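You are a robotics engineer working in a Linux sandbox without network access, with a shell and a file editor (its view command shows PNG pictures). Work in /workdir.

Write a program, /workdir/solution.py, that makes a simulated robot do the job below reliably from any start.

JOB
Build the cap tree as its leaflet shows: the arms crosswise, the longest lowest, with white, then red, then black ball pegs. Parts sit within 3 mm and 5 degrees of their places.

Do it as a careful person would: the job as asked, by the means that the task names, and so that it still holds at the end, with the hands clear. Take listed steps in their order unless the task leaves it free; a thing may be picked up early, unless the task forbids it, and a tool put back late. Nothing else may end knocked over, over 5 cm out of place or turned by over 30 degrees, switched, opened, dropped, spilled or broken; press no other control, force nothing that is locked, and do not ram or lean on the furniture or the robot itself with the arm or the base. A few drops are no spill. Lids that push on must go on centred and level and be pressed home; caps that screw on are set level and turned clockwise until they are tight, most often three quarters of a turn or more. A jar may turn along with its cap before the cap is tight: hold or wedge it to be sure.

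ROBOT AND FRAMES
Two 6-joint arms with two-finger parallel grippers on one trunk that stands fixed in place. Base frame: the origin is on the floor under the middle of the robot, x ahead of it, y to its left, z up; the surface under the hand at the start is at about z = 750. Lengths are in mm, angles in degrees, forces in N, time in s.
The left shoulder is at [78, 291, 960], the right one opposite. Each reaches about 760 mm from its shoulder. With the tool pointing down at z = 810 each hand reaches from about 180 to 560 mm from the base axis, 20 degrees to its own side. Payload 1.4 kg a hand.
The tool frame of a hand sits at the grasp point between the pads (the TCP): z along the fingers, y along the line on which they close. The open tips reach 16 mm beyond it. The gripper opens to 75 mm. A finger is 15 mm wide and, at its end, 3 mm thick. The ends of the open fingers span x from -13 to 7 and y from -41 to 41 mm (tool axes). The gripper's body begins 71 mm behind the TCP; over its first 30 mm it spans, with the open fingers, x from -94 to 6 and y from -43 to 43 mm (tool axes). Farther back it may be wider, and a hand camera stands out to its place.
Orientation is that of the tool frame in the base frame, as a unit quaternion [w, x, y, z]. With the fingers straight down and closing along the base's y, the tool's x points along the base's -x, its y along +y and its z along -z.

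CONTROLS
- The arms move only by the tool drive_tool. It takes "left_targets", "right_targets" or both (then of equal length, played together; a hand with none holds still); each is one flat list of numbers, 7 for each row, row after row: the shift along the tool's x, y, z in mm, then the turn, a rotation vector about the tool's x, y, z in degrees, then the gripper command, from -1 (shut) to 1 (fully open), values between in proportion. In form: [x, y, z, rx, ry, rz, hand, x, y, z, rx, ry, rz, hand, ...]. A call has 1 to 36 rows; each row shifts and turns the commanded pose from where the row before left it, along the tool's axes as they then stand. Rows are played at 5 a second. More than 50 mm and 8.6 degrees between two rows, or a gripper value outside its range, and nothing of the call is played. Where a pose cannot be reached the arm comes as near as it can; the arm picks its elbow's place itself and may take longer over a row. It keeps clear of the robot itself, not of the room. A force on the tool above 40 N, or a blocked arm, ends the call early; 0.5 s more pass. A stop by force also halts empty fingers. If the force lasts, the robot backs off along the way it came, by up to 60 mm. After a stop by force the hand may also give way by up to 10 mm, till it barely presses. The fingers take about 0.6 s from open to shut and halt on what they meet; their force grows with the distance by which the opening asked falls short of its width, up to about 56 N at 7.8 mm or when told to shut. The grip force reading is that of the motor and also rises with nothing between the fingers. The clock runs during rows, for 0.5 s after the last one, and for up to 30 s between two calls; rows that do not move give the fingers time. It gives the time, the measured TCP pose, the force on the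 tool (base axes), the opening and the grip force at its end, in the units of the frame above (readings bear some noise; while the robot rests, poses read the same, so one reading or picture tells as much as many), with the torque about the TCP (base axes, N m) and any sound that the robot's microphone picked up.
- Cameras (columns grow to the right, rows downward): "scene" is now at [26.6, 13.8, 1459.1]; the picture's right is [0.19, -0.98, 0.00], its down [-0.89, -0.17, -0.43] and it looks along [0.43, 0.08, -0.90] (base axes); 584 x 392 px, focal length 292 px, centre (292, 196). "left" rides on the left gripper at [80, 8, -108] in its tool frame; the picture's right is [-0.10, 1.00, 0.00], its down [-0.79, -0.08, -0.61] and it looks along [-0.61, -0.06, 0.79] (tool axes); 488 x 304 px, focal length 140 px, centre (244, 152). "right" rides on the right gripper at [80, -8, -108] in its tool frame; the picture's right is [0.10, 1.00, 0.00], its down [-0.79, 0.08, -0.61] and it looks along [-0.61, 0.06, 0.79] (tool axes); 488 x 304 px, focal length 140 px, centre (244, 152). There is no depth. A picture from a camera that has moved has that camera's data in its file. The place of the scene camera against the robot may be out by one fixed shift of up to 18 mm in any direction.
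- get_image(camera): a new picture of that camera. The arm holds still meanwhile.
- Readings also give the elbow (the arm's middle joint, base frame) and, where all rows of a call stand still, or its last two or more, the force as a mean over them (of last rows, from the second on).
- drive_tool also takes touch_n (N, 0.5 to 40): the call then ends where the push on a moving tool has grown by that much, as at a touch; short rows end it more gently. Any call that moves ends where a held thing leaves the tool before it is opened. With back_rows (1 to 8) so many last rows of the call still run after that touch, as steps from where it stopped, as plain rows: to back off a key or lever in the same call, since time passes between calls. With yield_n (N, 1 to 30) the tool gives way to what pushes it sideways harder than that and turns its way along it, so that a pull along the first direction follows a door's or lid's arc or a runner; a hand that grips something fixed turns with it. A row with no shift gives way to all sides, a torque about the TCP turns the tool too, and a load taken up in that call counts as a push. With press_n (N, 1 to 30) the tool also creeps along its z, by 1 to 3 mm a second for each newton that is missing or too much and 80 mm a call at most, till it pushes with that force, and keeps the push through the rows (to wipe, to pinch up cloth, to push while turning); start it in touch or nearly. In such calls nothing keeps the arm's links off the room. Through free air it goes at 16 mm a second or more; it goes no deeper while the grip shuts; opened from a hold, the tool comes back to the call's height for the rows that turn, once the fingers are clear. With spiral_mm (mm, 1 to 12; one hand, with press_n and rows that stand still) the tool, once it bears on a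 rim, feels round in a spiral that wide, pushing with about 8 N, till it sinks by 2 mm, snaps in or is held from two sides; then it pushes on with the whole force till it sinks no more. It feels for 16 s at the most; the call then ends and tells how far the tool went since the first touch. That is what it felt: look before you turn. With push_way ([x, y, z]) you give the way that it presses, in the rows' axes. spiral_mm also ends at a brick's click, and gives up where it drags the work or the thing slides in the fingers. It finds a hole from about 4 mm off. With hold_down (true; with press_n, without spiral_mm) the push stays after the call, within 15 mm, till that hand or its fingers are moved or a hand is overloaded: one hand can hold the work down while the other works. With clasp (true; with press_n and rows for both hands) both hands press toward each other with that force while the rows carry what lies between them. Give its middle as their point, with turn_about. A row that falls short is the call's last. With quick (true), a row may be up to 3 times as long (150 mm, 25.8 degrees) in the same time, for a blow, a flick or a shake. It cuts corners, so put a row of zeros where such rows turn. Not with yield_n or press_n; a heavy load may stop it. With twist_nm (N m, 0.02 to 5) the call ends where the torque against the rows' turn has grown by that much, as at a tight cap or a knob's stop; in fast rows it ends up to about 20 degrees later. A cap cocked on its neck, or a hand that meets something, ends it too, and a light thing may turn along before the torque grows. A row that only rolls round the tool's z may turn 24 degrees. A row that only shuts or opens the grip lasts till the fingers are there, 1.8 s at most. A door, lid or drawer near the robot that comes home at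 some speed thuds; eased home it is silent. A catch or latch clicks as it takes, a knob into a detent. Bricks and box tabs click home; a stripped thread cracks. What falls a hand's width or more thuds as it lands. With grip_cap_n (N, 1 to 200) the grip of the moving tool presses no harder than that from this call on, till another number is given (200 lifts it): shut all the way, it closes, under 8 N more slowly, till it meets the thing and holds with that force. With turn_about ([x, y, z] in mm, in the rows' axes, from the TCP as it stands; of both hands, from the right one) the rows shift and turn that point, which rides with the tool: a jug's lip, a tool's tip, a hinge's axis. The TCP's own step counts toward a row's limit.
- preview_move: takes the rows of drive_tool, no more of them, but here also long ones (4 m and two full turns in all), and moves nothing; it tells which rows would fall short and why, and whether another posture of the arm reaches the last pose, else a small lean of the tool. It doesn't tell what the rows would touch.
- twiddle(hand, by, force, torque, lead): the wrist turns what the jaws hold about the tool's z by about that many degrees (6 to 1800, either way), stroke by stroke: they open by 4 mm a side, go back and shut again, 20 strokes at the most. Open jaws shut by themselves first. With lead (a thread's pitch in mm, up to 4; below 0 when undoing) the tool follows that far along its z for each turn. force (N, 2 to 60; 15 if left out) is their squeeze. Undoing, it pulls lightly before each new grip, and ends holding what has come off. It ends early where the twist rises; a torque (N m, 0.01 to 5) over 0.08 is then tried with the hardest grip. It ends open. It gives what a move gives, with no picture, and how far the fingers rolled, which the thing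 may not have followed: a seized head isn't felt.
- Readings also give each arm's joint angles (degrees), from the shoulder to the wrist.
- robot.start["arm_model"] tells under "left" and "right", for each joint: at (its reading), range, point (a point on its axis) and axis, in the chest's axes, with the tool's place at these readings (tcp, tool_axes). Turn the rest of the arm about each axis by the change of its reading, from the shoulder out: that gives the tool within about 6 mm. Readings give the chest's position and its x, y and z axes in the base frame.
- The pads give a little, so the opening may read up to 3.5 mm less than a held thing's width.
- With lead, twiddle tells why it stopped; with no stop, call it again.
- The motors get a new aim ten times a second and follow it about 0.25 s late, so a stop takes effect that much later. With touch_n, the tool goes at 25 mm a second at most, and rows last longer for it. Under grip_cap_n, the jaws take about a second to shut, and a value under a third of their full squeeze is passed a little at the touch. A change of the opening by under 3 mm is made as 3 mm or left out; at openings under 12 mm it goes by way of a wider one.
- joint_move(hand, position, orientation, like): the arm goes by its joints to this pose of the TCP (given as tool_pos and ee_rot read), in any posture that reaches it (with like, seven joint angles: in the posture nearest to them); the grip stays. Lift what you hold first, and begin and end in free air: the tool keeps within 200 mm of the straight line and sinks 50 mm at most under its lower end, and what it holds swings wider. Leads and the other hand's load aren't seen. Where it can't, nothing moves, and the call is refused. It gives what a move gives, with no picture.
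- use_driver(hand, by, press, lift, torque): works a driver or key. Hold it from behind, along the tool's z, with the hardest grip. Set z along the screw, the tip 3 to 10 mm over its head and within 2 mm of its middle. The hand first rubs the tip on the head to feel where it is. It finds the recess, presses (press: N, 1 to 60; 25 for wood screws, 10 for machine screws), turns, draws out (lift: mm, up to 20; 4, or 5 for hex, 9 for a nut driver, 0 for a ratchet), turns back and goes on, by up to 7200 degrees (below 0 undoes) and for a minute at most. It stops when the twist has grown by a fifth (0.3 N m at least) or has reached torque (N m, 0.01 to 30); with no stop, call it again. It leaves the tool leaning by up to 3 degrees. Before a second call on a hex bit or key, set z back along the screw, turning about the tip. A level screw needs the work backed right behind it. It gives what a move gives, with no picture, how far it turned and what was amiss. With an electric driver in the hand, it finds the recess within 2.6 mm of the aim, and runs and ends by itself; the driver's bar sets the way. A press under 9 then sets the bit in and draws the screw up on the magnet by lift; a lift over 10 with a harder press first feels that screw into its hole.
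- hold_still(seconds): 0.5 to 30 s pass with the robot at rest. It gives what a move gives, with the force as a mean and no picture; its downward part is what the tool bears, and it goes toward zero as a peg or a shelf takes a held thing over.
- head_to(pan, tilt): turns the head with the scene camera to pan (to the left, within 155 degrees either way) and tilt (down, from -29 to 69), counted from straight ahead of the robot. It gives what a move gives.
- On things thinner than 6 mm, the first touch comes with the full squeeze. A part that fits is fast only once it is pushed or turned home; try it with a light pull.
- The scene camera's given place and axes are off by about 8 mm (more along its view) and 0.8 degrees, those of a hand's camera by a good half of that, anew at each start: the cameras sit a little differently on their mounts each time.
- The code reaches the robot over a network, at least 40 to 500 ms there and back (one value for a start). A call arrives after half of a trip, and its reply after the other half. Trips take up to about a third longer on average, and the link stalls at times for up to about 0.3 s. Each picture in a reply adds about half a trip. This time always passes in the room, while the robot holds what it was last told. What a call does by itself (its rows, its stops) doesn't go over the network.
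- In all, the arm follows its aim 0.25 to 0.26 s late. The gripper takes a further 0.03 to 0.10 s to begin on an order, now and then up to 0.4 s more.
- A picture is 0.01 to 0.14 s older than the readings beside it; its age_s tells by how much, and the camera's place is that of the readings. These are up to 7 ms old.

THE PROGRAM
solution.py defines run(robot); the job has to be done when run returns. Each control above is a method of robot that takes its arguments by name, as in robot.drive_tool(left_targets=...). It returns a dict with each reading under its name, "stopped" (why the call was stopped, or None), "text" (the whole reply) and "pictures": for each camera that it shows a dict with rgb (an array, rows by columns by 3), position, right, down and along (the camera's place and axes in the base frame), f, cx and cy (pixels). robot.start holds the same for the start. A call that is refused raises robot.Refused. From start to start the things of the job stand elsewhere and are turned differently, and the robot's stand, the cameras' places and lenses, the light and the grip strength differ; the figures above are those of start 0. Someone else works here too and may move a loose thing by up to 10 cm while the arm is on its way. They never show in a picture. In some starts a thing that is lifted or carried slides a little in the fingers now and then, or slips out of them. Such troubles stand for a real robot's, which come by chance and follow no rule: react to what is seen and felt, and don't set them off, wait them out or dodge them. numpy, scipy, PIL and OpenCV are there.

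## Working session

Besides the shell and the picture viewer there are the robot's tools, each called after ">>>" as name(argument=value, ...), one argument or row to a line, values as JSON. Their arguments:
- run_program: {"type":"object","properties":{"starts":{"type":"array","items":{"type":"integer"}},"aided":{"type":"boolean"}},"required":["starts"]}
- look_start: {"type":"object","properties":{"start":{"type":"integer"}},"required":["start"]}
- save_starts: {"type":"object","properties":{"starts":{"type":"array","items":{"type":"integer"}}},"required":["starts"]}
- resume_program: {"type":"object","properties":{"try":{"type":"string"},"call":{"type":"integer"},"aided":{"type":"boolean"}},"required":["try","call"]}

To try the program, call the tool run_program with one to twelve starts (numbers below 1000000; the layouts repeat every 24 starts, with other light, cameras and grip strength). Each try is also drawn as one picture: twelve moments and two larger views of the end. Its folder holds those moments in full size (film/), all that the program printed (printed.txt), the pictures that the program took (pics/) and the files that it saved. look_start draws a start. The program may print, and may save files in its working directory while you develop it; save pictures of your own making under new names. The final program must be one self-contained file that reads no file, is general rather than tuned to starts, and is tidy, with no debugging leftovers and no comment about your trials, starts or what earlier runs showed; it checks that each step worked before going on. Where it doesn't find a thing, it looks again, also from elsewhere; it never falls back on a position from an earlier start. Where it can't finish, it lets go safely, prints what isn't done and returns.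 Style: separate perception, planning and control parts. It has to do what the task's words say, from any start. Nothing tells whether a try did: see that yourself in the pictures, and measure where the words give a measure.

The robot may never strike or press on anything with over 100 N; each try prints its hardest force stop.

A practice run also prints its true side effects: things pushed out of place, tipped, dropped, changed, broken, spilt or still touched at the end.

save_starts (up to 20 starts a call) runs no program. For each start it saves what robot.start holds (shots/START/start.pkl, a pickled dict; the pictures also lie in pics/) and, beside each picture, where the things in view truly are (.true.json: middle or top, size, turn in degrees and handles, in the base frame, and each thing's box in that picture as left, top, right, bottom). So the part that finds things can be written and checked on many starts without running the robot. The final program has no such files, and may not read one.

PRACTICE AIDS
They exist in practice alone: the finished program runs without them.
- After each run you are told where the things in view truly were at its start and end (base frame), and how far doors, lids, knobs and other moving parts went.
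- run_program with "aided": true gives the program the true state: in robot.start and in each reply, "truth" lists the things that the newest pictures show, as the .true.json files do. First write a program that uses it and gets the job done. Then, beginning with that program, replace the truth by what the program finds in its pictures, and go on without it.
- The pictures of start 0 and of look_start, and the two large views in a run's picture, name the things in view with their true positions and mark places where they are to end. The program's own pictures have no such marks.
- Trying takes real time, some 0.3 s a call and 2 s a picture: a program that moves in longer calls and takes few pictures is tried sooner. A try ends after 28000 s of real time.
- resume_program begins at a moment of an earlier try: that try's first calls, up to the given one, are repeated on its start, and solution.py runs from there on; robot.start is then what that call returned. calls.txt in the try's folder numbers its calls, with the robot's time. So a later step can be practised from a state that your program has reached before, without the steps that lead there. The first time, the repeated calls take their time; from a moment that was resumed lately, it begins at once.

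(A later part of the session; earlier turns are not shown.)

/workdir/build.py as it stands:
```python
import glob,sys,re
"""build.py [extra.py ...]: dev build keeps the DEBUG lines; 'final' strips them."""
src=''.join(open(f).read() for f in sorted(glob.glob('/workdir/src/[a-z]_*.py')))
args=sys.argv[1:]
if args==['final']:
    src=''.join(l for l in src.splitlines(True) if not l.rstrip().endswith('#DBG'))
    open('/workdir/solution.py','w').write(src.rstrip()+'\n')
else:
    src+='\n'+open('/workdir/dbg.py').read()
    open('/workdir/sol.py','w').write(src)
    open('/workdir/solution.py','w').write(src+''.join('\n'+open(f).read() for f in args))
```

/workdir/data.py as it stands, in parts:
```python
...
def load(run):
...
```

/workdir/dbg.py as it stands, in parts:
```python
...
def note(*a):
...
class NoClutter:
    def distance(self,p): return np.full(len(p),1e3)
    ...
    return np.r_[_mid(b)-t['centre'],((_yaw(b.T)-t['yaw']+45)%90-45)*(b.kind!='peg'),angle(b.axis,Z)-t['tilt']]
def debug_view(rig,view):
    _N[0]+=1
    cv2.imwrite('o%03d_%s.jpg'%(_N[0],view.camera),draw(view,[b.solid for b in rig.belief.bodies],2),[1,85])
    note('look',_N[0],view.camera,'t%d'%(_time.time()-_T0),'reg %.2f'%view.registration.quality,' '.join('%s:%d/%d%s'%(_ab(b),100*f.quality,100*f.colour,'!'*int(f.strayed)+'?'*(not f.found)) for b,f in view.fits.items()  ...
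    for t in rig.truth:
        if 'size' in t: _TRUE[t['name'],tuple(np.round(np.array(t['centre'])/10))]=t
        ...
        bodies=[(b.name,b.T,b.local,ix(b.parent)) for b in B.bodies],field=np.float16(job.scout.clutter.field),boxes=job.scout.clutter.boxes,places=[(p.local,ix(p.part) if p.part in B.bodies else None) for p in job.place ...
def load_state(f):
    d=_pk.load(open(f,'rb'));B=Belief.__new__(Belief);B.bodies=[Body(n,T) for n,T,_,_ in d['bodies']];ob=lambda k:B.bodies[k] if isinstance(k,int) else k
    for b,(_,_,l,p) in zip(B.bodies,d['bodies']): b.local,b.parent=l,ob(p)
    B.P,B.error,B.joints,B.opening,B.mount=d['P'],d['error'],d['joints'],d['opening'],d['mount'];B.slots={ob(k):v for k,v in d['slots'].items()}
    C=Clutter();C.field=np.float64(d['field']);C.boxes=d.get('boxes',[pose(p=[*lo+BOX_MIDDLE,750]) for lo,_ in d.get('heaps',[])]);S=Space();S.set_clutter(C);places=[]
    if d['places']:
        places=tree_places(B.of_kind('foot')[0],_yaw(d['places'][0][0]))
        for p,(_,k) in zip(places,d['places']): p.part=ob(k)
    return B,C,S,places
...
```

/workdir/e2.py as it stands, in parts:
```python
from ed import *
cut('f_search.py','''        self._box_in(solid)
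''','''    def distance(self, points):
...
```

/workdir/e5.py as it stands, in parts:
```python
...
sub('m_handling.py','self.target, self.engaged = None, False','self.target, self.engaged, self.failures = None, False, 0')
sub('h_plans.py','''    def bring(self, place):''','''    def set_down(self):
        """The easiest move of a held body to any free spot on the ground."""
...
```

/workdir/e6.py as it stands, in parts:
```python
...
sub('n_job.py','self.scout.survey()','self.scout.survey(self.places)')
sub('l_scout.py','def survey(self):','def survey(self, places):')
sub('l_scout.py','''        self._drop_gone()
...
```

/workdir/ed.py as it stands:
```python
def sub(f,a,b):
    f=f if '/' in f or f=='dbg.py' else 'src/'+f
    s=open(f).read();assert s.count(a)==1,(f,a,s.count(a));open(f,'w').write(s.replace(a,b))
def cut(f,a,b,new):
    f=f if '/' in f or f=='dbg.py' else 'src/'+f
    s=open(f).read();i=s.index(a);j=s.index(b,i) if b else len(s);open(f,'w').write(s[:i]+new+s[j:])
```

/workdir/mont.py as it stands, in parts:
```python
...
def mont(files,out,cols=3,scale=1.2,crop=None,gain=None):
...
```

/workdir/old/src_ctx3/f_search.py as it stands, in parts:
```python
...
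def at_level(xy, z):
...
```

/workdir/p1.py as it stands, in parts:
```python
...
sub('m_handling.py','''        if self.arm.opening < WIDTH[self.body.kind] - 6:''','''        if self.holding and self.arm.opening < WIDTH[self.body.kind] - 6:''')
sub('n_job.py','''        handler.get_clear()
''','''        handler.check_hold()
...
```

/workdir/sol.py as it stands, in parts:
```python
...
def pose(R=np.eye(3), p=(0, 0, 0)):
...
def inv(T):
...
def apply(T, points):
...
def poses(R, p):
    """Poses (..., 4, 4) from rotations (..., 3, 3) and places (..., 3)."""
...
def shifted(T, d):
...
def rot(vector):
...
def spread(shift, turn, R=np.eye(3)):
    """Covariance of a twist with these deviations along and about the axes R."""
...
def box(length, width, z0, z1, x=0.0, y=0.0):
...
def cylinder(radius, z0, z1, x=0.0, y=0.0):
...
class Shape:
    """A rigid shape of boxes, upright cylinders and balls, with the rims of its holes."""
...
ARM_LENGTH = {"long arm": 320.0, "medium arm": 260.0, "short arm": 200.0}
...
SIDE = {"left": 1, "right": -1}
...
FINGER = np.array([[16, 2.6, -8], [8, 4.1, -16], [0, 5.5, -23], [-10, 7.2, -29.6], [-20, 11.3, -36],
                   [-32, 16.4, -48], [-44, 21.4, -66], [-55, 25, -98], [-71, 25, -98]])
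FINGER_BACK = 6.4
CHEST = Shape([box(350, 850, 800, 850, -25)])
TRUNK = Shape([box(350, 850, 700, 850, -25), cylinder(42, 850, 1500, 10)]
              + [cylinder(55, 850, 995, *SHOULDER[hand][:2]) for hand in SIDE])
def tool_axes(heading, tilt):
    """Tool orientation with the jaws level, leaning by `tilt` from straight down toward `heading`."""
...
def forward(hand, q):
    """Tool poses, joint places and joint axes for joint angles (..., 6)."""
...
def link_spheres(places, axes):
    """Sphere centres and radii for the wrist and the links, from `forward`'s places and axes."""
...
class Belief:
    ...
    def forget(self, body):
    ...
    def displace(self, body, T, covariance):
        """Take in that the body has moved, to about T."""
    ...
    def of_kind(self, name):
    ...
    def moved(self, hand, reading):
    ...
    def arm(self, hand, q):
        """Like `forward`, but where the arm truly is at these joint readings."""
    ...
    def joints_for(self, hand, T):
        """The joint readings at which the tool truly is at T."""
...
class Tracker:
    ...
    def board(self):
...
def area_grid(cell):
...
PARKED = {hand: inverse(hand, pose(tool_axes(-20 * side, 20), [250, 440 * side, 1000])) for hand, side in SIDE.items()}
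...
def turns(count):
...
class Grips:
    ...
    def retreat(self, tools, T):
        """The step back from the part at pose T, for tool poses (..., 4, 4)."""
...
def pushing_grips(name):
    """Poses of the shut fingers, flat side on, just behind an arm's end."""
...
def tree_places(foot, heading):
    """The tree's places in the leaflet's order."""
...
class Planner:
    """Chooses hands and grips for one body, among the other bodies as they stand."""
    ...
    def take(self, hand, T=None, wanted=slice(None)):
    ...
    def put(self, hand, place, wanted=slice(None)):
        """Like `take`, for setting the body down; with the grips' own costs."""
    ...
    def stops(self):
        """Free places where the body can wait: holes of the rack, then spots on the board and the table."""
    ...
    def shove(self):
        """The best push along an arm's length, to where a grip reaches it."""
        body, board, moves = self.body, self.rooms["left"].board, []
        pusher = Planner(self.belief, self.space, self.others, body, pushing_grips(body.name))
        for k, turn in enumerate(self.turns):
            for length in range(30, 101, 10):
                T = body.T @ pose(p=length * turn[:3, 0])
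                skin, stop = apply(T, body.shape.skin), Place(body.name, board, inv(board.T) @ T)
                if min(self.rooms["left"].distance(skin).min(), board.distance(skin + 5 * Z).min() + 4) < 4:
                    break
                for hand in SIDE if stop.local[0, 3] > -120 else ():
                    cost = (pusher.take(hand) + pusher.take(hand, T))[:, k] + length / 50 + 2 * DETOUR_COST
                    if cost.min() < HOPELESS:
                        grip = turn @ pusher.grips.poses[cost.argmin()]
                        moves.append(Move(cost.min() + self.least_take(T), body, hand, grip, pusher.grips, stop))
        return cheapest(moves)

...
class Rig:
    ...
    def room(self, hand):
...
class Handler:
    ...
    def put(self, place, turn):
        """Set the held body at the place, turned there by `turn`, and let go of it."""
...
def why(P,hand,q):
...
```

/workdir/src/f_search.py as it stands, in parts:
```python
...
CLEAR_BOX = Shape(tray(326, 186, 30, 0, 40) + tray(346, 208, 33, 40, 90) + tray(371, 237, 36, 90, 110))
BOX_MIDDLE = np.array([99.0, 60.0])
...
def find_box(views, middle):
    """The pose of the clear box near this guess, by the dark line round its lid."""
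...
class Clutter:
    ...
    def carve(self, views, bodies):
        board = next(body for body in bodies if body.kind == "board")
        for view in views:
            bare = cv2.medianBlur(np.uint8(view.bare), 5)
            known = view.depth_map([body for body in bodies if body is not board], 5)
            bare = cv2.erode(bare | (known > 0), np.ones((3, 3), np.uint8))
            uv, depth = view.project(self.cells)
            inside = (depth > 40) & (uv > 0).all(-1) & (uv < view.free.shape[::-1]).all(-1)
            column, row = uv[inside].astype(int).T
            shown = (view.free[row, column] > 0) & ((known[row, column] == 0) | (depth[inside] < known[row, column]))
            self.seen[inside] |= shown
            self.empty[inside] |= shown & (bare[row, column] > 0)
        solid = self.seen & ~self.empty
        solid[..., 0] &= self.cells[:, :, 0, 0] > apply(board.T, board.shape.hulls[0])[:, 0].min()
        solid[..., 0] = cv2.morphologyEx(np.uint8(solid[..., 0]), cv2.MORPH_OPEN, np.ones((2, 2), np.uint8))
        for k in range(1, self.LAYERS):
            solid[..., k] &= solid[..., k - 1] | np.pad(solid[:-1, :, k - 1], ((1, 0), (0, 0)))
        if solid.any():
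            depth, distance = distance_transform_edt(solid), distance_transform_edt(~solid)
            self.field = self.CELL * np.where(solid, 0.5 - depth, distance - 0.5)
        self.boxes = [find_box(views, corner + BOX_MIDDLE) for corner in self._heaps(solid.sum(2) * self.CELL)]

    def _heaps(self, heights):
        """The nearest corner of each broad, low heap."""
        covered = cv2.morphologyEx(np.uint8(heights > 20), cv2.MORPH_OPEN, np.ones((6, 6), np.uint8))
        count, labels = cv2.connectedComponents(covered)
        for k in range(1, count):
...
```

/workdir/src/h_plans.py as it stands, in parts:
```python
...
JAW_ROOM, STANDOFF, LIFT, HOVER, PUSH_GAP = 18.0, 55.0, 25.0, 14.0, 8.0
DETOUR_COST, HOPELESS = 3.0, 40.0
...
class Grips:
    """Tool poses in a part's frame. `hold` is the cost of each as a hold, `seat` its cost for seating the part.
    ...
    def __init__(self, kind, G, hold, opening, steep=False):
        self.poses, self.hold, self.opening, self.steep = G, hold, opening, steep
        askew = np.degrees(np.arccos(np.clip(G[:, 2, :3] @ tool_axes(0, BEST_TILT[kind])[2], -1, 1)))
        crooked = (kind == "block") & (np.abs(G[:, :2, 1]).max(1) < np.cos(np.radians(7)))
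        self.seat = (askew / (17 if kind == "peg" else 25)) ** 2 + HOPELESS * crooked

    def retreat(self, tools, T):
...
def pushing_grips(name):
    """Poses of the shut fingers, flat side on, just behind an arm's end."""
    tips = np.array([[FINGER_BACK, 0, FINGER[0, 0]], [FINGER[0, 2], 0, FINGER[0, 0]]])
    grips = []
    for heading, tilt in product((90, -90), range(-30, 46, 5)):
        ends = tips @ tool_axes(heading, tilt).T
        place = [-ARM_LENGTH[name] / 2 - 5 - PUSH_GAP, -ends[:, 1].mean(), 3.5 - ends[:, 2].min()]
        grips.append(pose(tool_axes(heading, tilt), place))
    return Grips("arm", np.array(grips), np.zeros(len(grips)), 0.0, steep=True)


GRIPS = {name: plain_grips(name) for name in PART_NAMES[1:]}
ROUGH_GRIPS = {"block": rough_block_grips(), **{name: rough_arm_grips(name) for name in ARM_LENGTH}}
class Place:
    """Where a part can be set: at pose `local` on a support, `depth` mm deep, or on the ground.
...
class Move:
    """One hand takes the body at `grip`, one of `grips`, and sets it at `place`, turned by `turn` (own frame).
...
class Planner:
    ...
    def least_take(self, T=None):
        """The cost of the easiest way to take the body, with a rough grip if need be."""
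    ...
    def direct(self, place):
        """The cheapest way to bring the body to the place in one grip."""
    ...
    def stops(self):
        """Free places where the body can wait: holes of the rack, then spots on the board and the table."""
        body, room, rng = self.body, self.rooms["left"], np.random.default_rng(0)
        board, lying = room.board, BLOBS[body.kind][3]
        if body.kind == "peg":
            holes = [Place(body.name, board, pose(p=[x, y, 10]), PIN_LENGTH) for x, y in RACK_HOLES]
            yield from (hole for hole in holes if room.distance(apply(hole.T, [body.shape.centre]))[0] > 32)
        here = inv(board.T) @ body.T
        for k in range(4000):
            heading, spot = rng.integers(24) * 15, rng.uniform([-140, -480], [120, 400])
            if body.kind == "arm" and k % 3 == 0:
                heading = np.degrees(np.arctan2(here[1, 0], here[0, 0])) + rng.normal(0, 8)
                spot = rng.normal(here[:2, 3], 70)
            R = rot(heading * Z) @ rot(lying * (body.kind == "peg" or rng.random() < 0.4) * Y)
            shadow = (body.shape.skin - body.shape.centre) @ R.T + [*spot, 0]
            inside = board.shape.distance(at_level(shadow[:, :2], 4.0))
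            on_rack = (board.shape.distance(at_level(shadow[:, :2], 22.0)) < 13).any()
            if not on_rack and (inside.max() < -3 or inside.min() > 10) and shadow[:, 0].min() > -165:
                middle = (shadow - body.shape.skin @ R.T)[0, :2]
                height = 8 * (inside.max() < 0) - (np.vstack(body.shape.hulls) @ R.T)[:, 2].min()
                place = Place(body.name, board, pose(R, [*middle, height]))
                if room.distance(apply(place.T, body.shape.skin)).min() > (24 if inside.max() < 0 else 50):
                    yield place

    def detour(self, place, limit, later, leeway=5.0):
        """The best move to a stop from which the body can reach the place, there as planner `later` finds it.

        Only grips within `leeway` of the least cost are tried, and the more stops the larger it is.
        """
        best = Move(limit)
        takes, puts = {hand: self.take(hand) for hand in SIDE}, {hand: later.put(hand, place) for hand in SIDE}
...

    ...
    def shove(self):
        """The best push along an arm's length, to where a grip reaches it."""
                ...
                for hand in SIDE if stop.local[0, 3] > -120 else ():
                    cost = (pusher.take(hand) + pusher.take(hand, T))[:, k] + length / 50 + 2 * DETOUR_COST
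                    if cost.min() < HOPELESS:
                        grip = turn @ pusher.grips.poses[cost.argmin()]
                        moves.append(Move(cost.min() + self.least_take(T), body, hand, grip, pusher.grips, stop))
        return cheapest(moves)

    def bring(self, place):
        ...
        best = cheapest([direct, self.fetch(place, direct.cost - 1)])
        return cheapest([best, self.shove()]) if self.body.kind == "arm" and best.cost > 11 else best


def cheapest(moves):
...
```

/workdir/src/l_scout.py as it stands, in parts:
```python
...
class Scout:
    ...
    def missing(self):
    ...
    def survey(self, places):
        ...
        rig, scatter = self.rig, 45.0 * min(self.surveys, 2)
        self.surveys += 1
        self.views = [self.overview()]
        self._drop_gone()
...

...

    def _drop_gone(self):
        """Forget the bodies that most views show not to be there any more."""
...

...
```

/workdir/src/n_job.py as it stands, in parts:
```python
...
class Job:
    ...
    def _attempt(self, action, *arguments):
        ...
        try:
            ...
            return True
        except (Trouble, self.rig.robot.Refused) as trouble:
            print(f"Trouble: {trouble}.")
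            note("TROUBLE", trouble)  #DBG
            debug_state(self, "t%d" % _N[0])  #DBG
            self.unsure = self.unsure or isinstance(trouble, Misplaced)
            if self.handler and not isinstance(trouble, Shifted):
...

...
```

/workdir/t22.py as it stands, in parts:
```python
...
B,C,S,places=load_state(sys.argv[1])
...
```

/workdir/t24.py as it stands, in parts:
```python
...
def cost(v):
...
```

```bash
cd /workdir; python3 - <<'E'
import json,glob
seen={}
for s in (5,14,2,9):
  for f in glob.glob('shots/%d/pics/*.true.json'%s)+glob.glob('shots/%d/*.true.json'%s):
    d=json.load(open(f));d=d if isinstance(d,list) else d['things']
    for t in d:
        if t['name'] not in('ball peg','trunk block') and 'arm' not in t['name']: seen[s,t['name'],str(t.get('centre'))]=(t.get('size'),t.get('foot_top_z'))
for k,v in sorted(seen.items()):
    if k[0] in(5,14): print(k,v)
E
python3 - <<'E'
import glob,cv2
from mont import mont
f=sorted(glob.glob('/workdir/runs/017_start29/pics/*_left.png'))
mont([f[0],f[2],f[3],f[4],f[5],f[8]],'/workdir/v/a.png',3,1)
E
```

```text
(5, 'cap brush', '[459.0, -378.0, 766.0]') ([175.0, 38.0, 32.0], [750.0, 782.0])
(5, 'cap tree board', '[363.0, 70.0, 761.0]') ([620.0, 350.0, 23.0], [750.0, 773.0])
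(5, 'tree foot', '[340.0, 63.0, 819.0]') ([170.0, 170.0, 122.0], [758.0, 880.0])
(5, 'tree top', '[447.0, -197.0, 796.0]') ([48.0, 48.0, 76.0], [758.0, 834.0])
(14, 'box lid', '[613.0, 558.0, 850.0]') ([233.0, 367.0, 15.0], [842.0, 858.0])
(14, 'cap brush', '[559.0, -378.0, 766.0]') ([175.0, 38.0, 32.0], [750.0, 782.0])
(14, 'lint roller roll', '[572.0, -557.0, 776.0]') (None, None)
(14, 'tree foot', '[519.0, 78.0, 819.0]') ([170.0, 170.0, 122.0], [758.0, 880.0])
(14, 'tree top', '[575.0, -276.0, 772.0]') ([48.0, 48.0, 76.0], [743.0, 801.0])
```

View /workdir/v/a.png

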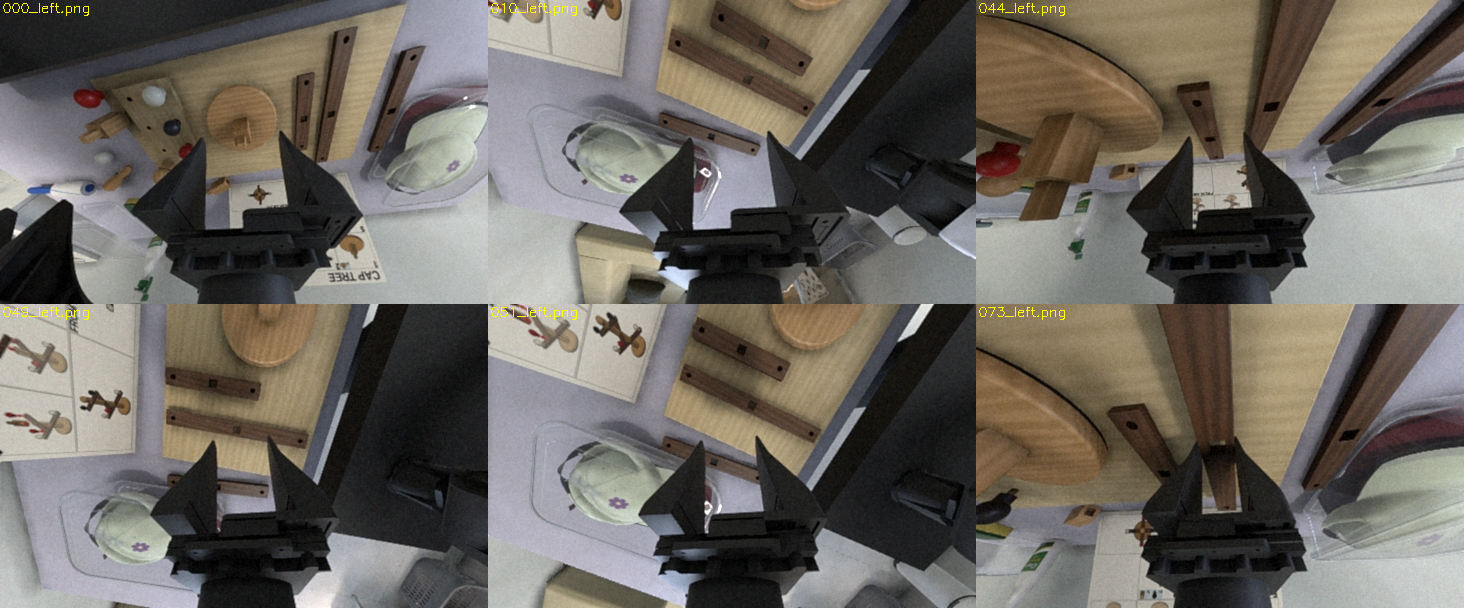

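```bash
cd /workdir; cat > x1.py <<'E'
from ed import *
sub('f_search.py','''        self.boxes = [find_box(views, corner + BOX_MIDDLE) for corner in self._heaps(solid.sum(2) * self.CELL)]
''','')
sub('f_search.py','''        if solid.any():
''','''        self.boxes = [find_box(views, corner + BOX_MIDDLE) for corner in self._heaps(solid.sum(2) * self.CELL)]
        for T in self.boxes:
            over = CLEAR_BOX.distance(at_level(apply(inv(T), self.cells[:, :, 0])[..., :2], 100.0)) < 30
            solid[over, int(CLEAR_BOX.height / self.CELL):] = False
        if solid.any():
''')
sub('dbg.py','''C.boxes=d.get('boxes',[pose(p=[*lo+BOX_MIDDLE,750]) for lo,_ in d.get('heaps',[])]);''','''C.boxes=d['boxes'];trim(C);''')
sub('dbg.py','def load_state(f):','''def trim(C):
    solid=C.field<0
    for T in C.boxes: solid[CLEAR_BOX.distance(at_level(apply(inv(T),C.cells[:,:,0])[...,:2],100.))<30,13:]=False
    C.field=8*np.where(solid,.5-distance_transform_edt(solid),distance_transform_edt(~solid)-.5)
def load_state(f):''')
E
python3 x1.py; python3 build.py; python3 t22.py runs/017_start29/statet56.pkl; for s in 10 17 19; do echo $s; python3 t22.py runs/017_start$s/states1.pkl 2>&1 | tail -6; done
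```

```text
21.99719243603763 True [389.6 420.3 749.8] [289.8 414.1 749.5] 2s
  in [532.5 424.7 771.7] [-0.2  3.3 -9.4] (61, np.float64(1.9950024196079816)) 0.1s
15.706728706369253 True [289.8 414.1 749.5] [249.9 411.6 749.3] 4s
  in [432.8 417.2 771.5] [-0.2  4.1 -9.1] (52, np.float64(7.379171562194824)) 0.1s
4.013797044353673 False [249.9 411.6 749.3] [339.4  49.1 934.5] 0s
  in [224.8 410.3 770.7] [  0.9  -0.1 -10. ] (23, np.float64(30.137252807617188)) 0.0s
10
Traceback (most recent call last):
  File "/workdir/t22.py", line 4, in <module>
    b=B.of_kind('medium arm')[0];pl=places[4]
                                    ~~~~~~^^^
IndexError: list index out of range
17
Traceback (most recent call last):
  File "/workdir/t22.py", line 4, in <module>
    b=B.of_kind('medium arm')[0];pl=places[4]
                                    ~~~~~~^^^
IndexError: list index out of range
19
Traceback (most recent call last):
  File "/workdir/t22.py", line 4, in <module>
    b=B.of_kind('medium arm')[0];pl=places[4]
                                    ~~~~~~^^^
IndexError: list index out of range
```

```bash
cd /workdir; python3 - <<'E'
from ed import *
sub('b_robot.py','''TRUNK = Shape([box(350, 850, 700, 850, -25), cylinder(42, 850, 1500, 10)]''','''TRUNK = Shape(CHEST.solids + [cylinder(42, 850, 1500, 10)]''')
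sub('b_robot.py','box(350, 850, 800, 850, -25)','box(350, 850, 795, 850, -25)')
sub('h_plans.py','''                if min(self.rooms["left"].distance(skin).min(), board.distance(skin + 5 * Z).min() + 4) < 4:
                    break
                for hand in SIDE if stop.local[0, 3] > -120 else ():
''','''                room = min(self.rooms["left"].distance(skin).min(), board.distance(skin + 5 * Z).min() + 4)
                if room < 4 or apply(inv(board.T), skin)[:, 0].min() < -200:
                    break
                for hand in SIDE:
''')
sub('./t22.py','pl=places[4]','pl=(places or tree_places(B.of_kind("foot")[0],0))[4]')
E
python3 build.py; cat > t26.py <<'E'
from sol import *
B,C,S,places=load_state('runs/017_start29/statet56.pkl')
b=B.of_kind('medium arm')[0];pl=places[4]
for h in SIDE: B.moved(h,forward(h,PARKED[h])[0])
P=Planner(B,S,B.bodies,b);pu=Planner(B,S,P.others,b,pushing_grips(b.name))
for j in (0,1,2,3):
    at=b.T@pu.turns[0]@pu.grips.poses[j];print(at[:3,3],at[:3,2]*100,why(pu,'left',B.joints_for('left',np.array([at,shifted(at,33*Z)]))))
B.displace(b,shifted(b.T,[-80,-5,0]),spread(1,1));P=Planner(B,S,B.bodies,b)
st=list(P.stops());print(len(st))
tk=P.rough.take('left').min(1)
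for s in st[:40]:
    print(s.T[:3,3],int(np.degrees(np.arctan2(s.T[1,0],s.T[0,0]))),'first %.1f'%(tk+P.rough.put('left',s,tk<10).min(1)).min(),'second %.1f'%min((P.take(h,s.T).min(1)+P.put(h,pl).min(1)).min() for h in SIDE))
E
python3 t26.py
```

```text
[532.7 422.1 771.8] [ -2.7  48.8 -87.3] m23 trunk [402 402] grip@1 [ 5  1 14] gap 3 (board 76, z 795); link@0 1 gap -49 (board 111, z 900)
[532.6 423.3 771.9] [ -2.2  41.  -91.2] m23 trunk [402 402] grip@1 [ 5  1 14] gap 3 (board 76, z 794); link@0 1 gap -11 (board 121, z 911)
[532.5 424.7 771.7] [ -1.7  32.9 -94.4] m22 trunk [402 402] grip@1 [ -1   8 -32] gap 2 (board 79, z 834); link@0 1 gap 5 (board 129, z 920)
[532.4 426.  771.5] [ -1.2  24.6 -96.9] m22 trunk [402 402] grip@1 [ -4  10 -44] gap -5 (board 86, z 846)
13
[ 311.9 -412.7  750.1] 104 first inf second 0.5
[ 318.8 -411.8  750.1] -60 first inf second 0.5
[ 363.2 -399.   750.1] -75 first inf second 0.5
[ 332.8 -396.   750.1] -105 first inf second 0.8
[ 306.3 -419.8  750.1] -75 first inf second 0.5
[ 279.6 -408.9  750.1] 89 first inf second 0.5
[ 291.2 -402.6  750.1] -90 first inf second 0.5
[ 322.6 -414.1  750.1] 104 first inf second 0.5
[ 284.4 -407.8  750.1] -105 first inf second 0.5
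[ 286.1 -419.9  750.1] -60 first inf second 0.5
[ 348.  -400.3  750.1] -75 first inf second 0.5
[ 347.4 -388.   750.1] 119 first inf second 0.5
[ 294.8 -413.2  750.1] 89 first inf second 0.5
```

```bash
cd /workdir; cat > x1.py <<'E'
from ed import *
sub('h_plans.py','np.zeros(len(grips)), 0.0, steep=True)','np.zeros(len(grips)), 0.0)')
cut('h_plans.py','            inside = board.shape.distance(at_level(shadow','    def detour','''            outside = board.shape.distance(at_level(shadow[:, :2], 4.0))
            on_board = (outside < -3).mean() > (0.8 if body.kind == "arm" else 0.999)
            on_rack = (board.shape.distance(at_level(shadow[:, :2], 22.0)) < 13).any()
            if not on_rack and (on_board or outside.min() > 10) and shadow[:, 0].min() > -170:
                middle = (shadow - body.shape.skin @ R.T)[0, :2]
                height = 8 * on_board - (np.vstack(body.shape.hulls) @ R.T)[:, 2].min()
                place = Place(body.name, board, pose(R, [*middle, height]))
                if room.distance(apply(place.T, body.shape.skin)).min() > (16 if on_board else 45):
                    yield place

''')
sub('h_plans.py','''        crooked = (kind == "block") & (np.abs(G[:, :2, 1]).max(1) < np.cos(np.radians(7)))
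        self.seat = (askew / (17 if kind == "peg" else 25)) ** 2 + HOPELESS * crooked
''','''        crooked = (kind in ("block", "arm")) & (np.abs(G[:, :2, 1]).max(1) < np.cos(np.radians(7)))
        lopsided = (kind == "arm") * np.maximum(np.abs(G[:, 0, 3]) - 55, 0)
        self.seat = (askew / (17 if kind == "peg" else 25)) ** 2 + (lopsided / 12) ** 2 + HOPELESS * crooked
''')
sub('h_plans.py','''        return cheapest([best, self.shove()]) if self.body.kind == "arm" and best.cost > 11 else best
''','''        if self.body.kind == "arm" and best.cost > 11:
            best = cheapest([best, self.shove(), self.rough.direct(place)])
        return best
''')
E
python3 x1.py; python3 build.py; python3 t22.py runs/017_start29/statet56.pkl; for s in 10 17 19; do echo $s; python3 t22.py runs/017_start$s/states1.pkl 2>&1 | tail -6; done
```

```text
29.350111348733847 True [389.6 420.3 749.8] [299.8 414.7 749.5] 2s
  in [532.4 426.  771.5] [-0.1  2.5 -9.7] (62, np.float64(3.7532576424734927)) 0.1s
6.1253383036451545 False [299.8 414.7 749.5] [260.2 262.4 758.1] 2s
  in [208.9 409.3 768.3] [ -0.8  -0.2 -10. ] (28, np.float64(15.029167175292969)) 0.0s
0.3225813508396566 False [260.2 262.4 758.1] [339.4  49.1 934.5] 0s
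  in [260.2 262.4 777.8] [-0.  -4.2 -9.1] (30, np.float64(41.8666374206543)) 0.0s
10
1.2531094260065494 False [327.6 288.7 756.9] [371.9 -43.1 934.4] 0s
  in [302.6 288.  776.6] [ 4.4 -1.1 -8.9] (40, np.float64(40.80552597045899)) 0.0s
17
8.007271519673294 False [516.6 324.8 757.4] [550.8 296.3 758. ] 1s
  in [400.6 350.  773.7] [ 7.6 -2.2 -6.1] (50, np.float64(14.632253864833288)) 0.1s
0.49042651199410303 False [550.8 296.3 758. ] [431.2  -6.2 934.3] 0s
  in [550.8 296.3 777.2] [ 5.7  0.  -8.2] (47, np.float64(25.75801489693778)) 0.0s
19
2.7574243684707107 False [368.7 292.2 758.2] [442.8 -21.3 933.8] 0s
  in [344.1 291.2 777.5] [ 6.3 -0.3 -7.7] (45, np.float64(6.304890144224675)) 0.0s
```

```bash
cd /workdir; cat > t26.py <<'E'
from sol import *
B,C,S,places=load_state('runs/017_start29/statet56.pkl')
b=B.of_kind('medium arm')[0];pl=places[4]
for h in SIDE: B.moved(h,forward(h,PARKED[h])[0])
P=Planner(B,S,B.bodies,b);pu=Planner(B,S,P.others,b,pushing_grips(b.name));print(pu.take('left')[:6,0])
for j in (1,2,3,4):
    at=b.T@pu.turns[0]@pu.grips.poses[j];q=B.joints_for('left',np.array([at,shifted(at,pu.grips.retreat(at,b.T)),shifted(at,25*Z)]))
    print(at[:3,3],at[:3,2]*100,why(pu,'left',q),link_spheres(*B.arm('left',q[1])[1:])[0][1])
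h=(C.field<0).sum(2)*8;g=area_grid(8.);ix=(g[:,0,0]>560)&(g[:,0,0]<700);iy=(g[0,:,1]>230)&(g[0,:,1]<380);print(g[0,iy,1]);print(np.c_[g[ix,0,0],h[ix][:,iy]].astype(int)[::2])
E
python3 t26.py
```

```text
[376.5 173.5  19.   12.4  52.7 185.6]
[532.6 423.3 771.9] [ -2.2  41.  -91.2] m22 trunk [402 402 402] grip@2 [ 5  1 14] gap 5 (board 72, z 786); link@1 1 gap -43 (board 171, z 963) [595.  301.3 963.1]
[532.5 424.7 771.7] [ -1.7  32.9 -94.4] m22 trunk [402 402 402] grip@2 [ -4  10 -44] gap 4 (board 75, z 837); link@1 1 gap -7 (board 181, z 974) [593.7 319.5 973.6]
[532.4 426.  771.5] [ -1.2  24.6 -96.9] m21 trunk [402 402 402] grip@2 [ -4  10 -44] gap -3 (board 79, z 838); link@1 1 gap 8 (board 189, z 982) [592.4 338.6 982.4]
[532.4 427.4 771.1] [ -0.6  16.  -98.7] m21 trunk [402 402 402] grip@0 [ -9  29 -85] gap -19 (board 83, z 854) [591.  358.4 989.3]
[232. 240. 248. 256. 264. 272. 280. 288. 296. 304. 312. 320. 328. 336. 344. 352. 360. 368. 376.]
[[564   0   0   0   0   0   0   0   0   0   0   0   0   0   0   0   0   0   0   0]
 [580   0   0   0   0   0   0   0   0   0   0   0   0   0   0   0   0   0   0   0]
 [596   0   0   0   0   0   0   0   0   0   0   0   0   0   0   0   0   0   0   0]
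 [612 288 288 288 288 288 288 152 144 128 120 104  96  80   0  64  56  40   0   0]
 [628 288 288 288 288 288 288 288 288 288 144 136 120 104  96  88  72  64  56  16]
 [644 288 288 288 288 288 288 288 288 288 288 288 288 136 128 112  96  88  72  24]
 [660 288 288 288 288 288 288 288 288 288 288 288 288 288 288 288 128 120 104  48]
 [676 288 288 288 288 288 288 288 288 288 288 288 288 288 288 288 288 168 128  48]
 [692 288 288 288 288 288 288 288 288 288 288 288 288 288 288 288 288 288 152  80]]
```

```bash
cd /workdir; cat > x1.py <<'E'
from ed import *
cut('h_plans.py','    tips = np.array([[FINGER_BACK, 0, FINGER[0, 0]]','\n\nGRIPS = ','''    tips = np.array([[FINGER_BACK, 0, FINGER[0, 0]], [FINGER[0, 2], 0, FINGER[0, 0]]])
    grips, hold = [], []
    for heading, tilt, lean in product((90, -90), range(-30, 46, 5), (0, 10, 20)):
        R = rot(lean * Y) @ tool_axes(heading, tilt)
        ends = tips @ R.T
        tip = np.array([-ARM_LENGTH[name] / 2 - PUSH_GAP - 5 - lean / 5, 0, 3.5 + np.ptp(ends[:, 2]) / 2])
        grips.append(pose(R, tip - ends.mean(0)))
        hold.append(lean / 20)
    return Grips("arm", np.array(grips), np.array(hold), 0.0)
''')
sub('h_plans.py','[:, k] + length / 50 + 2 * DETOUR_COST','[:, k] + pusher.grips.hold + length / 50')
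sub('h_plans.py','''                        moves.append(Move(cost.min() + self.least_take(T), body, hand, grip, pusher.grips, stop))''','''                        total = cost.min() + self.least_take(T) + 2 * DETOUR_COST
                        moves.append(Move(total, body, hand, grip, pusher.grips, stop))''')
E
python3 x1.py; python3 build.py; python3 t22.py runs/017_start29/statet56.pkl; for k in 1 3 5 8; do python3 t22.py runs/017_start29/states$k.pkl | head -2; done; python3 t22.py runs/016_start5/states1.pkl
```

```text
18.14076118213395 True [389.6 420.3 749.8] [319.7 415.9 749.6] 2s
  in [531.8 422.  770.8] [ 2.7  5.1 -8.2] (54, np.float64(20.658158820016045)) 0.1s
6.73252380882909 False [319.7 415.9 749.6] [282.9 271.1 758.1] 2s
  in [210.9 409.4 768.3] [ -0.8  -0.2 -10. ] (28, np.float64(13.049373626708984)) 0.0s
0.3225813508396566 False [282.9 271.1 758.1] [339.4  49.1 934.5] 0s
  in [282.9 271.1 777.8] [-0.  -4.2 -9.1] (29, np.float64(39.6412467956543)) 0.0s
17.860617528321114 True [389.4 420.3 749.9] [299.5 414.8 749.5] 2s
  in [532.  422.  771.6] [ 1.2  5.  -8.6] (60, np.float64(5.456989288330078)) 0.1s
18.02600825199925 True [390.9 420.3 749.9] [301.1 414.7 749.6] 2s
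  in [532.8 423.4 770.8] [ 2.9  4.3 -8.6] (52, np.float64(14.97786478315081)) 0.1s
18.087630682157663 True [390.9 420.2 750. ] [321.1 415.9 749.7] 2s
  in [533.1 422.  770.9] [ 2.7  5.  -8.2] (54, np.float64(20.394338171822685)) 0.1sTraceback (most recent call last):
  File "/workdir/t22.py", line 7, in <module>
    P=Planner(B,S,B.bodies,b);t=time.time();m=P.bring(pl);print(m.cost,m.turn is None,b.T[:3,3],m.place.T[:3,3],'%.0fs'%(time.time()-t))
                                                                                                ^^^^^^^^^
AttributeError: 'NoneType' object has no attribute 'T'
Traceback (most recent call last):
  File "/workdir/t22.py", line 3, in <module>
    B,C,S,places=load_state(sys.argv[1])
                 ~~~~~~~~~~^^^^^^^^^^^^^
  File "/workdir/sol.py", line 2740, in load_state
    C=Clutter();C.field=np.float64(d['field']);C.boxes=d['boxes'];trim(C);S=Space();S.set_clutter(C);places=[]
                                                       ~^^^^^^^^^
KeyError: 'boxes'
```

```bash
cd /workdir; cat > x1.py <<'E'
from ed import *
sub('n_job.py','''        except (Trouble, self.rig.robot.Refused) as trouble:
            print(f"Trouble: {trouble}.")
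''','''        except Exception as trouble:
            print(f"{type(trouble).__name__}: {trouble}.")
            debug_trace(trouble)  #DBG
''')
sub('n_job.py','self.unsure = self.unsure or isinstance(trouble, Misplaced)','self.unsure = self.unsure or type(trouble) not in (Trouble, Shifted)')
sub('dbg.py','def debug_view(rig,view):','''def debug_trace(e):
    import traceback
    if not isinstance(e,Trouble): note('TROUBLE CRASH',traceback.format_exc());print(traceback.format_exc())
def debug_view(rig,view):''')
sub('l_scout.py','''        self.surveys += 1
''','''        if self.missing() and self.surveys > 1:
            self._drop_doubtful()
        self.surveys += 1
''')
sub('l_scout.py','''    def _drop_gone(self):''','''    def _drop_doubtful(self):
        """Forget the loose parts that were never plain to see: one of them may have been taken for another."""
        for body in [body for body in self.belief.bodies if body.parent is None and body.merit < 0.68]:
            if body.kind in ("block", "top", "peg"):
                self.belief.forget(body)

    def _drop_gone(self):''')
E
python3 x1.py; sed -n 270,295p src/a_geometry.py; cat t20.py; python3 t20.py 017
```

```text
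class Body:
    """A thing at pose `T`. Its `parent` is None, the hand that holds it or the body that bears it."""

    def __init__(self, name, T):
        self.name, self.T, self.parent, self.local = name, T, None, T
        self.kind = name.split()[-1]
        self.shape = SHAPES["peg" if self.kind == "peg" else name]
        self.colour = {"board": "board", "arm": "walnut", "peg": name.split()[0]}.get(self.kind, "timber")

    @property
    def centre(self):
        return apply(self.T, self.shape.centre)

    @property
    def axis(self):
        return self.T[:3, 2]

    @property
    def solid(self):
        return self.shape, self.T

    def distance(self, points):
        return self.shape.distance(apply(inv(self.T), points))


import re,glob,numpy as np,sys
from collections import defaultdict
np.set_printoptions(precision=1,suppress=True,linewidth=200)
vec=lambda s:np.array(s.split(),float)
D=defaultdict(list)
for f in sorted(sum((glob.glob('runs/%s_*/log.txt'%a) for a in sys.argv[1:]),[])):
    for part in open(f).read().split('\nMOVE ')[1:]:
        m=re.match(r'(.*?) \[.*griptilt (\d+).* z \[(.*?)\] \[(.*?)\]',part)
        if 'direct' not in part.split('\n')[0]: continue
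        z=vec(m[4]);s=z[:2]/np.linalg.norm(z[:2]);c=np.array([-s[1],s[0]])
        R=re.findall(r'ready .*relerr \[(.*?)\]',part);H=re.findall(r'in hand .*?\[(.*?)\]',part);P=re.findall(r'probe .*? off \[(.*?)\]',part)
        if R and H:
            r,h,p=vec(R[0]),vec(H[0]),vec(P[-1]);D[m[1]].append([int(m[2]),r[:2]@s,r[:2]@c,r[2],h[:2]@s,p[:2]@s,len(P)-1,int(f.split('start')[1].split('/')[0])])
print('tilt along across z | fit-along | final-along misses')
for k,v in D.items():
    v=np.array(v);print(k,len(v),'mean',v.mean(0)[:7],'sd',v.std(0)[1:6],'first-try',(v[:,6]==0).mean().round(2))
    if k=='white peg' and len(sys.argv)<4: print(v[v[:,0].argsort()])
tilt along across z | fit-along | final-along misses
long arm 11 mean [24.1  1.8  0.1 -0.9 -0.5  1.4  1.7] sd [1.1 1.  1.  0.6 1.3] first-try 0.45
block 22 mean [40.   0.6 -0.2  0.7  0.   0.6  1. ] sd [1.  0.9 1.9 0.5 0.8] first-try 0.68
white peg 23 mean [32.6 -0.9  0.   1.  -0.3 -0.9  2.3] sd [1.6 1.  1.  0.5 1.2] first-try 0.48
[[29.  -3.6 -1.1  2.5 -0.2 -2.4  2.  10. ]
 [29.   1.1 -0.1 -1.3 -0.8  0.8  1.  10. ]
 [29.   0.1 -0.4  0.5 -0.6 -0.6  0.  11. ]
 [29.  -1.8 -2.6  0.3  0.3 -0.7  1.  12. ]
 [29.  -2.   1.  -0.1 -0.8 -1.2  6.  13. ]
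 [29.  -0.5  0.8 -0.1 -0.6  0.2  1.  12. ]
 [29.  -1.1  0.5 -0.  -0.3 -2.1 13.  16. ]
 [29.  -0.8 -1.1  0.6  0.  -0.9  0.  15. ]
 [29.   1.6 -0.1  1.5  0.3  0.6  6.  19. ]
 [29.  -0.2  0.5 -0.1 -0.   0.1  0.  17. ]
 [29.   0.1  1.1  1.9 -1.1 -0.7  0.  16. ]
 [29.  -1.1  2.  -0.1 -0.5 -1.7  0.   9. ]
 [29.  -0.5 -0.3  1.   0.3 -0.4  0.   8. ]
 [29.  -0.9 -0.9  2.7  0.3 -0.2  0.   8. ]
 [29.   1.2 -0.1  0.3 -0.6 -1.1  0.  29. ]
 [29.  -5.3  0.5  1.4 -1.  -1.1  3.  19. ]
 [33.   0.3  0.7  1.4 -0.1 -0.2  1.   9. ]
 [40.   0.2 -0.5  0.7 -0.5  0.1  0.  13. ]
 [40.  -1.1 -0.1  2.  -0.3 -3.9  8.  15. ]
 [40.  -0.6  0.3  2.  -0.4 -1.5  2.  16. ]
 [40.  -1.1 -1.7  2.  -0.4 -1.2  0.  17. ]
 [42.  -1.8  0.4  1.5 -1.   0.4  0.  29. ]
 [50.  -3.3  1.3  1.3  1.1 -4.1  8.  11. ]]
medium arm 10 mean [28.2 -0.6 -0.3 -0.   0.  -0.3  0.9] sd [1.5 1.1 0.8 0.3 1.4] first-try 0.8
red peg 20 mean [34.5 -0.9  0.5 -0.  -0.2 -0.4  1.2] sd [0.9 1.2 1.3 0.4 0.7] first-try 0.45
short arm 10 mean [43.5 -0.3 -0.1 -0.4  0.   0.3  0. ] sd [0.6 1.  0.9 0.7 0.5] first-try 1.0
top 10 mean [49.6 -0.  -0.1  0.3  0.1  0.   0. ] sd [0.9 0.9 0.4 0.4 0.4] first-try 1.0
black peg 20 mean [40.  -0.4  0.   0.1 -0.3 -0.5  0.6] sd [1.  0.9 0.4 0.4 0.6] first-try 0.75
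```

```bash
cd /workdir; awk '/MOVE white peg/{c++} c==1' runs/017_start16/log.txt | grep "ready\|MISS\|cross\|held\|TROUBLE" | cut -c1-200 | head -44
```

```text
   held white peg [ 385.9 -306.5  817.5] tilt 0 err [-1.4 -0.2  1.  -0.  -0.3]
   ready white peg off [ 0.1 -0.1 15.8  0.  -0.  -0. ] bt 0.4 true 0 relerr [-0.9  0.8 -0.   0.  -1. ]
MISS white peg 0 0 0
   ready white peg off [ 0.3 -0.6 15.3 -0.1 -0.2  0. ] bt 0.3 true 0 relerr [-0.9 -0.5  0.1  0.4  0.2]
MISS white peg 0 0 0
   ready white peg off [-0.3  0.5 16.4  0.1  0.1  0. ] bt 0.3 true 0 relerr [-2.4  0.5  0.2  0.3 -0.2]
MISS white peg 0 0 0
   ready white peg off [-1.5  0.2 16.1  0.  -0.1  0. ] bt 0.5 true 0 relerr [ 0.4  0.9  0.9 -0.2  0. ]
MISS white peg -1.80 0 0
   ready white peg off [ 1.7 -1.  15.1  0.   0.4 -0. ] bt 0.4 true 0 relerr [-1.2  0.7  0.9  0.2 -0.1]
MISS white peg 1.80 0 0
   ready white peg off [ 0.5  1.5 15.7 -0.2 -0.1 -0. ] bt 0.2 true 0 relerr [-1.6  0.1 -0.3  0.2  0.2]
MISS white peg 0 1.50 2
   ready white peg off [ 0.2 -1.6 15.3 -0.1 -0.1  0. ] bt 0.3 true 0 relerr [-1.9  1.   0.3  0.3  0.1]
MISS white peg 0 -1.50 -2
   ready white peg off [ 0.1 -0.5 14.8  0.2  0.   0. ] bt 0.4 true 0 relerr [-1.   0.1  0.7  0.2 -0.1]
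MISS white peg 0 0 0
   ready white peg off [-3.5  0.2 16.2 -0.1 -0.1 -0. ] bt 0.3 true 0 relerr [-1.7 -0.1 -0.1  0.4  0.1]
MISS white peg -3.30 0 0
   ready white peg off [ 3.2 -1.6 16.  -0.2  0.1 -0. ] bt 0.3 true 0 relerr [-0.8  0.2 -0.   0.3  0.1]
MISS white peg 3.30 0 0
   ready white peg off [ 3.2  2.  16.6  0.  -0.2  0. ] bt 0.4 true 0 relerr [-1.  -0.3  0.4  0.   0.1]
MISS white peg 1.80 1.80 -2
   ready white peg off [-2.2 -1.7 15.6 -0.1 -0.  -0. ] bt 0.4 true 0 relerr [-1.2 -0.   0.6  0.3  0.1]
MISS white peg -1.80 -1.80 2
   ready white peg off [ 0.7 -2.  16.  -0.1 -0.1 -0. ] bt 0.2 true 0 relerr [-2.3  0.6  0.1  0.3  0.1]
MISS white peg 1.80 -1.80 0
   ready white peg off [-1.4  1.8 15.9  0.2 -0.   0. ] bt 0.3 true 0 relerr [-0.5 -0.7  0.8  0.3 -1. ]
MISS white peg -1.80 1.80 0
TROUBLE the white peg does not go into its seat
```

```bash
cd /workdir; awk '/MOVE white peg/{c++} c==1' runs/017_start16/log.txt | sed -n '1p;22,62p' | cut -c1-190; grep -c "cross q" runs/017_*/log.txt; grep -c MISS runs/017_*/log.txt | tr '\n' ' '
```

```text
MOVE white peg [ 388.8 -307.1  792.2] right cost 0.0 direct griptilt 29 op 55 z [ 16. -48. -86.] [ 48. -13. -87.]
   in hand q0.73 c0.56 [-0.3 -0.1  0.   0.2 -0.3 -0.9] False
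   watch white peg off [-1.1 -0.2 58.7  0.4  0.   0. ] bt 0.5 true 0 relerr [-1.1  1.4  0.1  0.  -0.6]
   recapture foot here 54.9 0.76 best 54.5 0.76 c0.65 [ 0.8 -0.3 -0.8 -0.2 -0.2 -0.2] False
play right 4 {} lag [ 1.   0.2 -1.5 -0.3 -0.2  0.1] F [ 0.  -0.6  0.3] gap 36.00 False
look 37 right t383 reg 0.78 bb:82/88 la:82/83 ff:67/92 ma:90/67 sa:88/73 bb:67/88 bb:84/93 tt:84/68 rp:88/74 wp:73/95 rp:86/73 bp:91/56 bp:82/67
   recapture white peg here 13.2 0.75 best 13.2 0.74 c0.55 [-0.2 -0.1 -0.  -1.9 -0.   3.1] False
   in hand q0.75 c0.57 [-0.2 -0.2  0.  -1.1  0.2  7. ] False
   watch white peg off [-0.8  0.9 26.3  0.2  0.3  0. ] bt 0.4 true 0 relerr [-0.6  0.7  0.5  0.  -0.8]
play right 1 {} lag [ 1.2  1.2 -1.8 -0.1 -0.2  0.1] F [ 1.  -0.5  1.3] gap 36.00 False
play right 1 {} lag [ 0.9  0.5 -1.3  0.3 -0.3  0.1] F [-0.8 -2.2  0.1] gap 36.00 False
play right 1 {} lag [ 1.3  0.3 -1.1  0.3 -0.1 -0. ] F [1.1 1.8 0.2] gap 36.00 False
look 38 right t388 reg 0.77 bb:80/89 la:70/82 ff:70/89 ma:87/66 sa:88/69 bb:76/88 bb:73/93 tt:77/68 rp:84/75 wp:71/97 rp:84/70 bp:89/51 bp:84/73
   recapture white peg here 12.2 0.70 best 12.9 0.72 c0.59 [-0.2  0.1  0.1 -1.5 -0.5  1.8] False
   in hand q0.70 c0.62 [-0.2  0.1  0.1 -0.6 -0.1  3.2] False
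   watch white peg off [-0.2  0.2 16.7  0.1 -0.1 -0. ] bt 0.4 true 0 relerr [-1.3  1.   0.8  0.  -0.8]
play right 1 {} lag [ 0.6  0.9 -0.9  0.2 -0.1  0. ] F [-0.3 -0.6  1. ] gap 36.00 False
play right 1 {} lag [ 0.5  1.  -0.7  0.2 -0.  -0.1] F [-0.1 -1.8 -0.3] gap 36.00 False
   ready white peg off [ 0.1 -0.1 15.8  0.  -0.  -0. ] bt 0.4 true 0 relerr [-0.9  0.8 -0.   0.  -1. ]
play right 4 {} lag [ 0.2  0.7 -1.1  0.3 -0.3 -0.1] F [0.6 0.5 1.3] gap 36.00 False
   probe white peg off [ 0.2  0.3  7.4 -0.2  0.2  0. ] bt 0.4 true 2 relerr [0.2 0.2 0.5 0.  0.8]
look 39 right t394 reg 0.75 bb:79/86 la:66/69 ff:69/89 ma:89/64 sa:88/76 bb:73/89 tt:84/67 rp:87/74 wp:69/95 rp:83/66 bp:90/60 bp:85/73
   recapture white peg here 12.6 0.73 best 14.3 0.77 c0.49 [-1.   0.   0.6  0.9  1.4 -0.9] False
   in hand q0.73 c0.49 [-1.   0.   0.5  0.5  0.8 -2.4] False
   watch white peg off [-1.1  0.8 12.3  0.2  1.9  0. ] bt 2.0 true 2 relerr [-0.9  0.6  0.8  0.4 -0.6]
MISS white peg 0 0 0
play right 3 {} lag [ 0.6  0.4  0.2  0.2 -0.2 -0.3] F [ 0.2 -0.1 -1.4] gap 36.00 False
play right 1 {} lag [ 0.1 -0.6 -0.3 -0.2 -0.1 -0.1] F [-1.8 -0.9 -0.8] gap 36.00 False
play right 1 {} lag [ 0.3 -0.9 -0.8 -0.3 -0.  -0. ] F [1.1 2.2 0.1] gap 36.00 False
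look 40 right t400 reg 0.78 bb:79/88 la:76/83 ff:72/89 ma:88/62 sa:87/73 bb:75/89 bb:72/91 tt:81/63 rp:84/75 wp:73/96 rp:85/74 bp:89/54 bp:81/67
   recapture white peg here 12.5 0.70 best 13.1 0.72 c0.55 [ 0.2 -0.1 -0.  -2.3 -0.5  0.4] False
   in hand q0.70 c0.56 [-0.2  0.   0.1 -0.4 -0.   2.2] False
   watch white peg off [-0.9  0.  18.2  0.3  0.3  0. ] bt 0.3 true 0 relerr [-0.9 -0.1  0.   0.4 -1.2]
play right 1 {} lag [ 0.5  0.2 -1.8 -0.  -0.1  0. ] F [ 0.7  0.1 -0.1] gap 36.00 False
play right 1 {} lag [ 0.7  1.1 -1.   0.1 -0.3 -0. ] F [ 0.3  2.9 -0.8] gap 36.00 False
play right 1 {} lag [ 0.8 -0.1 -0.8  0.1  0.  -0.1] F [-0.7 -1.2  0. ] gap 36.00 False
play right 1 {} lag [ 0.5  0.4 -0.   0.2  0.2  0. ] F [0.5 0.7 0.8] gap 36.00 False
   ready white peg off [ 0.3 -0.6 15.3 -0.1 -0.2  0. ] bt 0.3 true 0 relerr [-0.9 -0.5  0.1  0.4  0.2]
play right 4 {} lag [ 0.3  0.7 -2.   0.4 -0.1  0. ] F [-0.2  0.   1.5] gap 36.00 False
   probe white peg off [ 0.  -0.3  8.9 -0.2  0.3 -0. ] bt 0.3 true 1 relerr [-0.9 -0.2 -0.3  0.4  1. ]
look 41 right t407 reg 0.77 bb:79/87 la:68/81 ff:71/87 ma:88/56 sa:88/72 bb:77/88 tt:80/69 wp:71/94 rp:83/71 bp:91/57 bp:84/72
   recapture white peg here 14.3 0.74 best 15.1 0.80 c0.50 [-0.4 -0.   0.4  1.1  2.7 -1. ] False
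runs/017_start10/log.txt:0
runs/017_start11/log.txt:0
runs/017_start12/log.txt:0
runs/017_start13/log.txt:0
runs/017_start14/log.txt:0
runs/017_start15/log.txt:0
runs/017_start16/log.txt:0
runs/017_start17/log.txt:0
runs/017_start19/log.txt:0
runs/017_start29/log.txt:0
runs/017_start8/log.txt:0
runs/017_start9/log.txt:0
runs/017_start10/log.txt:12 runs/017_start11/log.txt:27 runs/017_start12/log.txt:8 runs/017_start13/log.txt:14 runs/017_start14/log.txt:0 runs/017_start15/log.txt:16 runs/017_start16/log.txt:28 runs/017_start17/log.txt:18 runs/017_start19/log.txt:12 runs/017_start29/log.txt:0 runs/017_start8/log.txt:3 runs/017_start9/log.txt:6 
```

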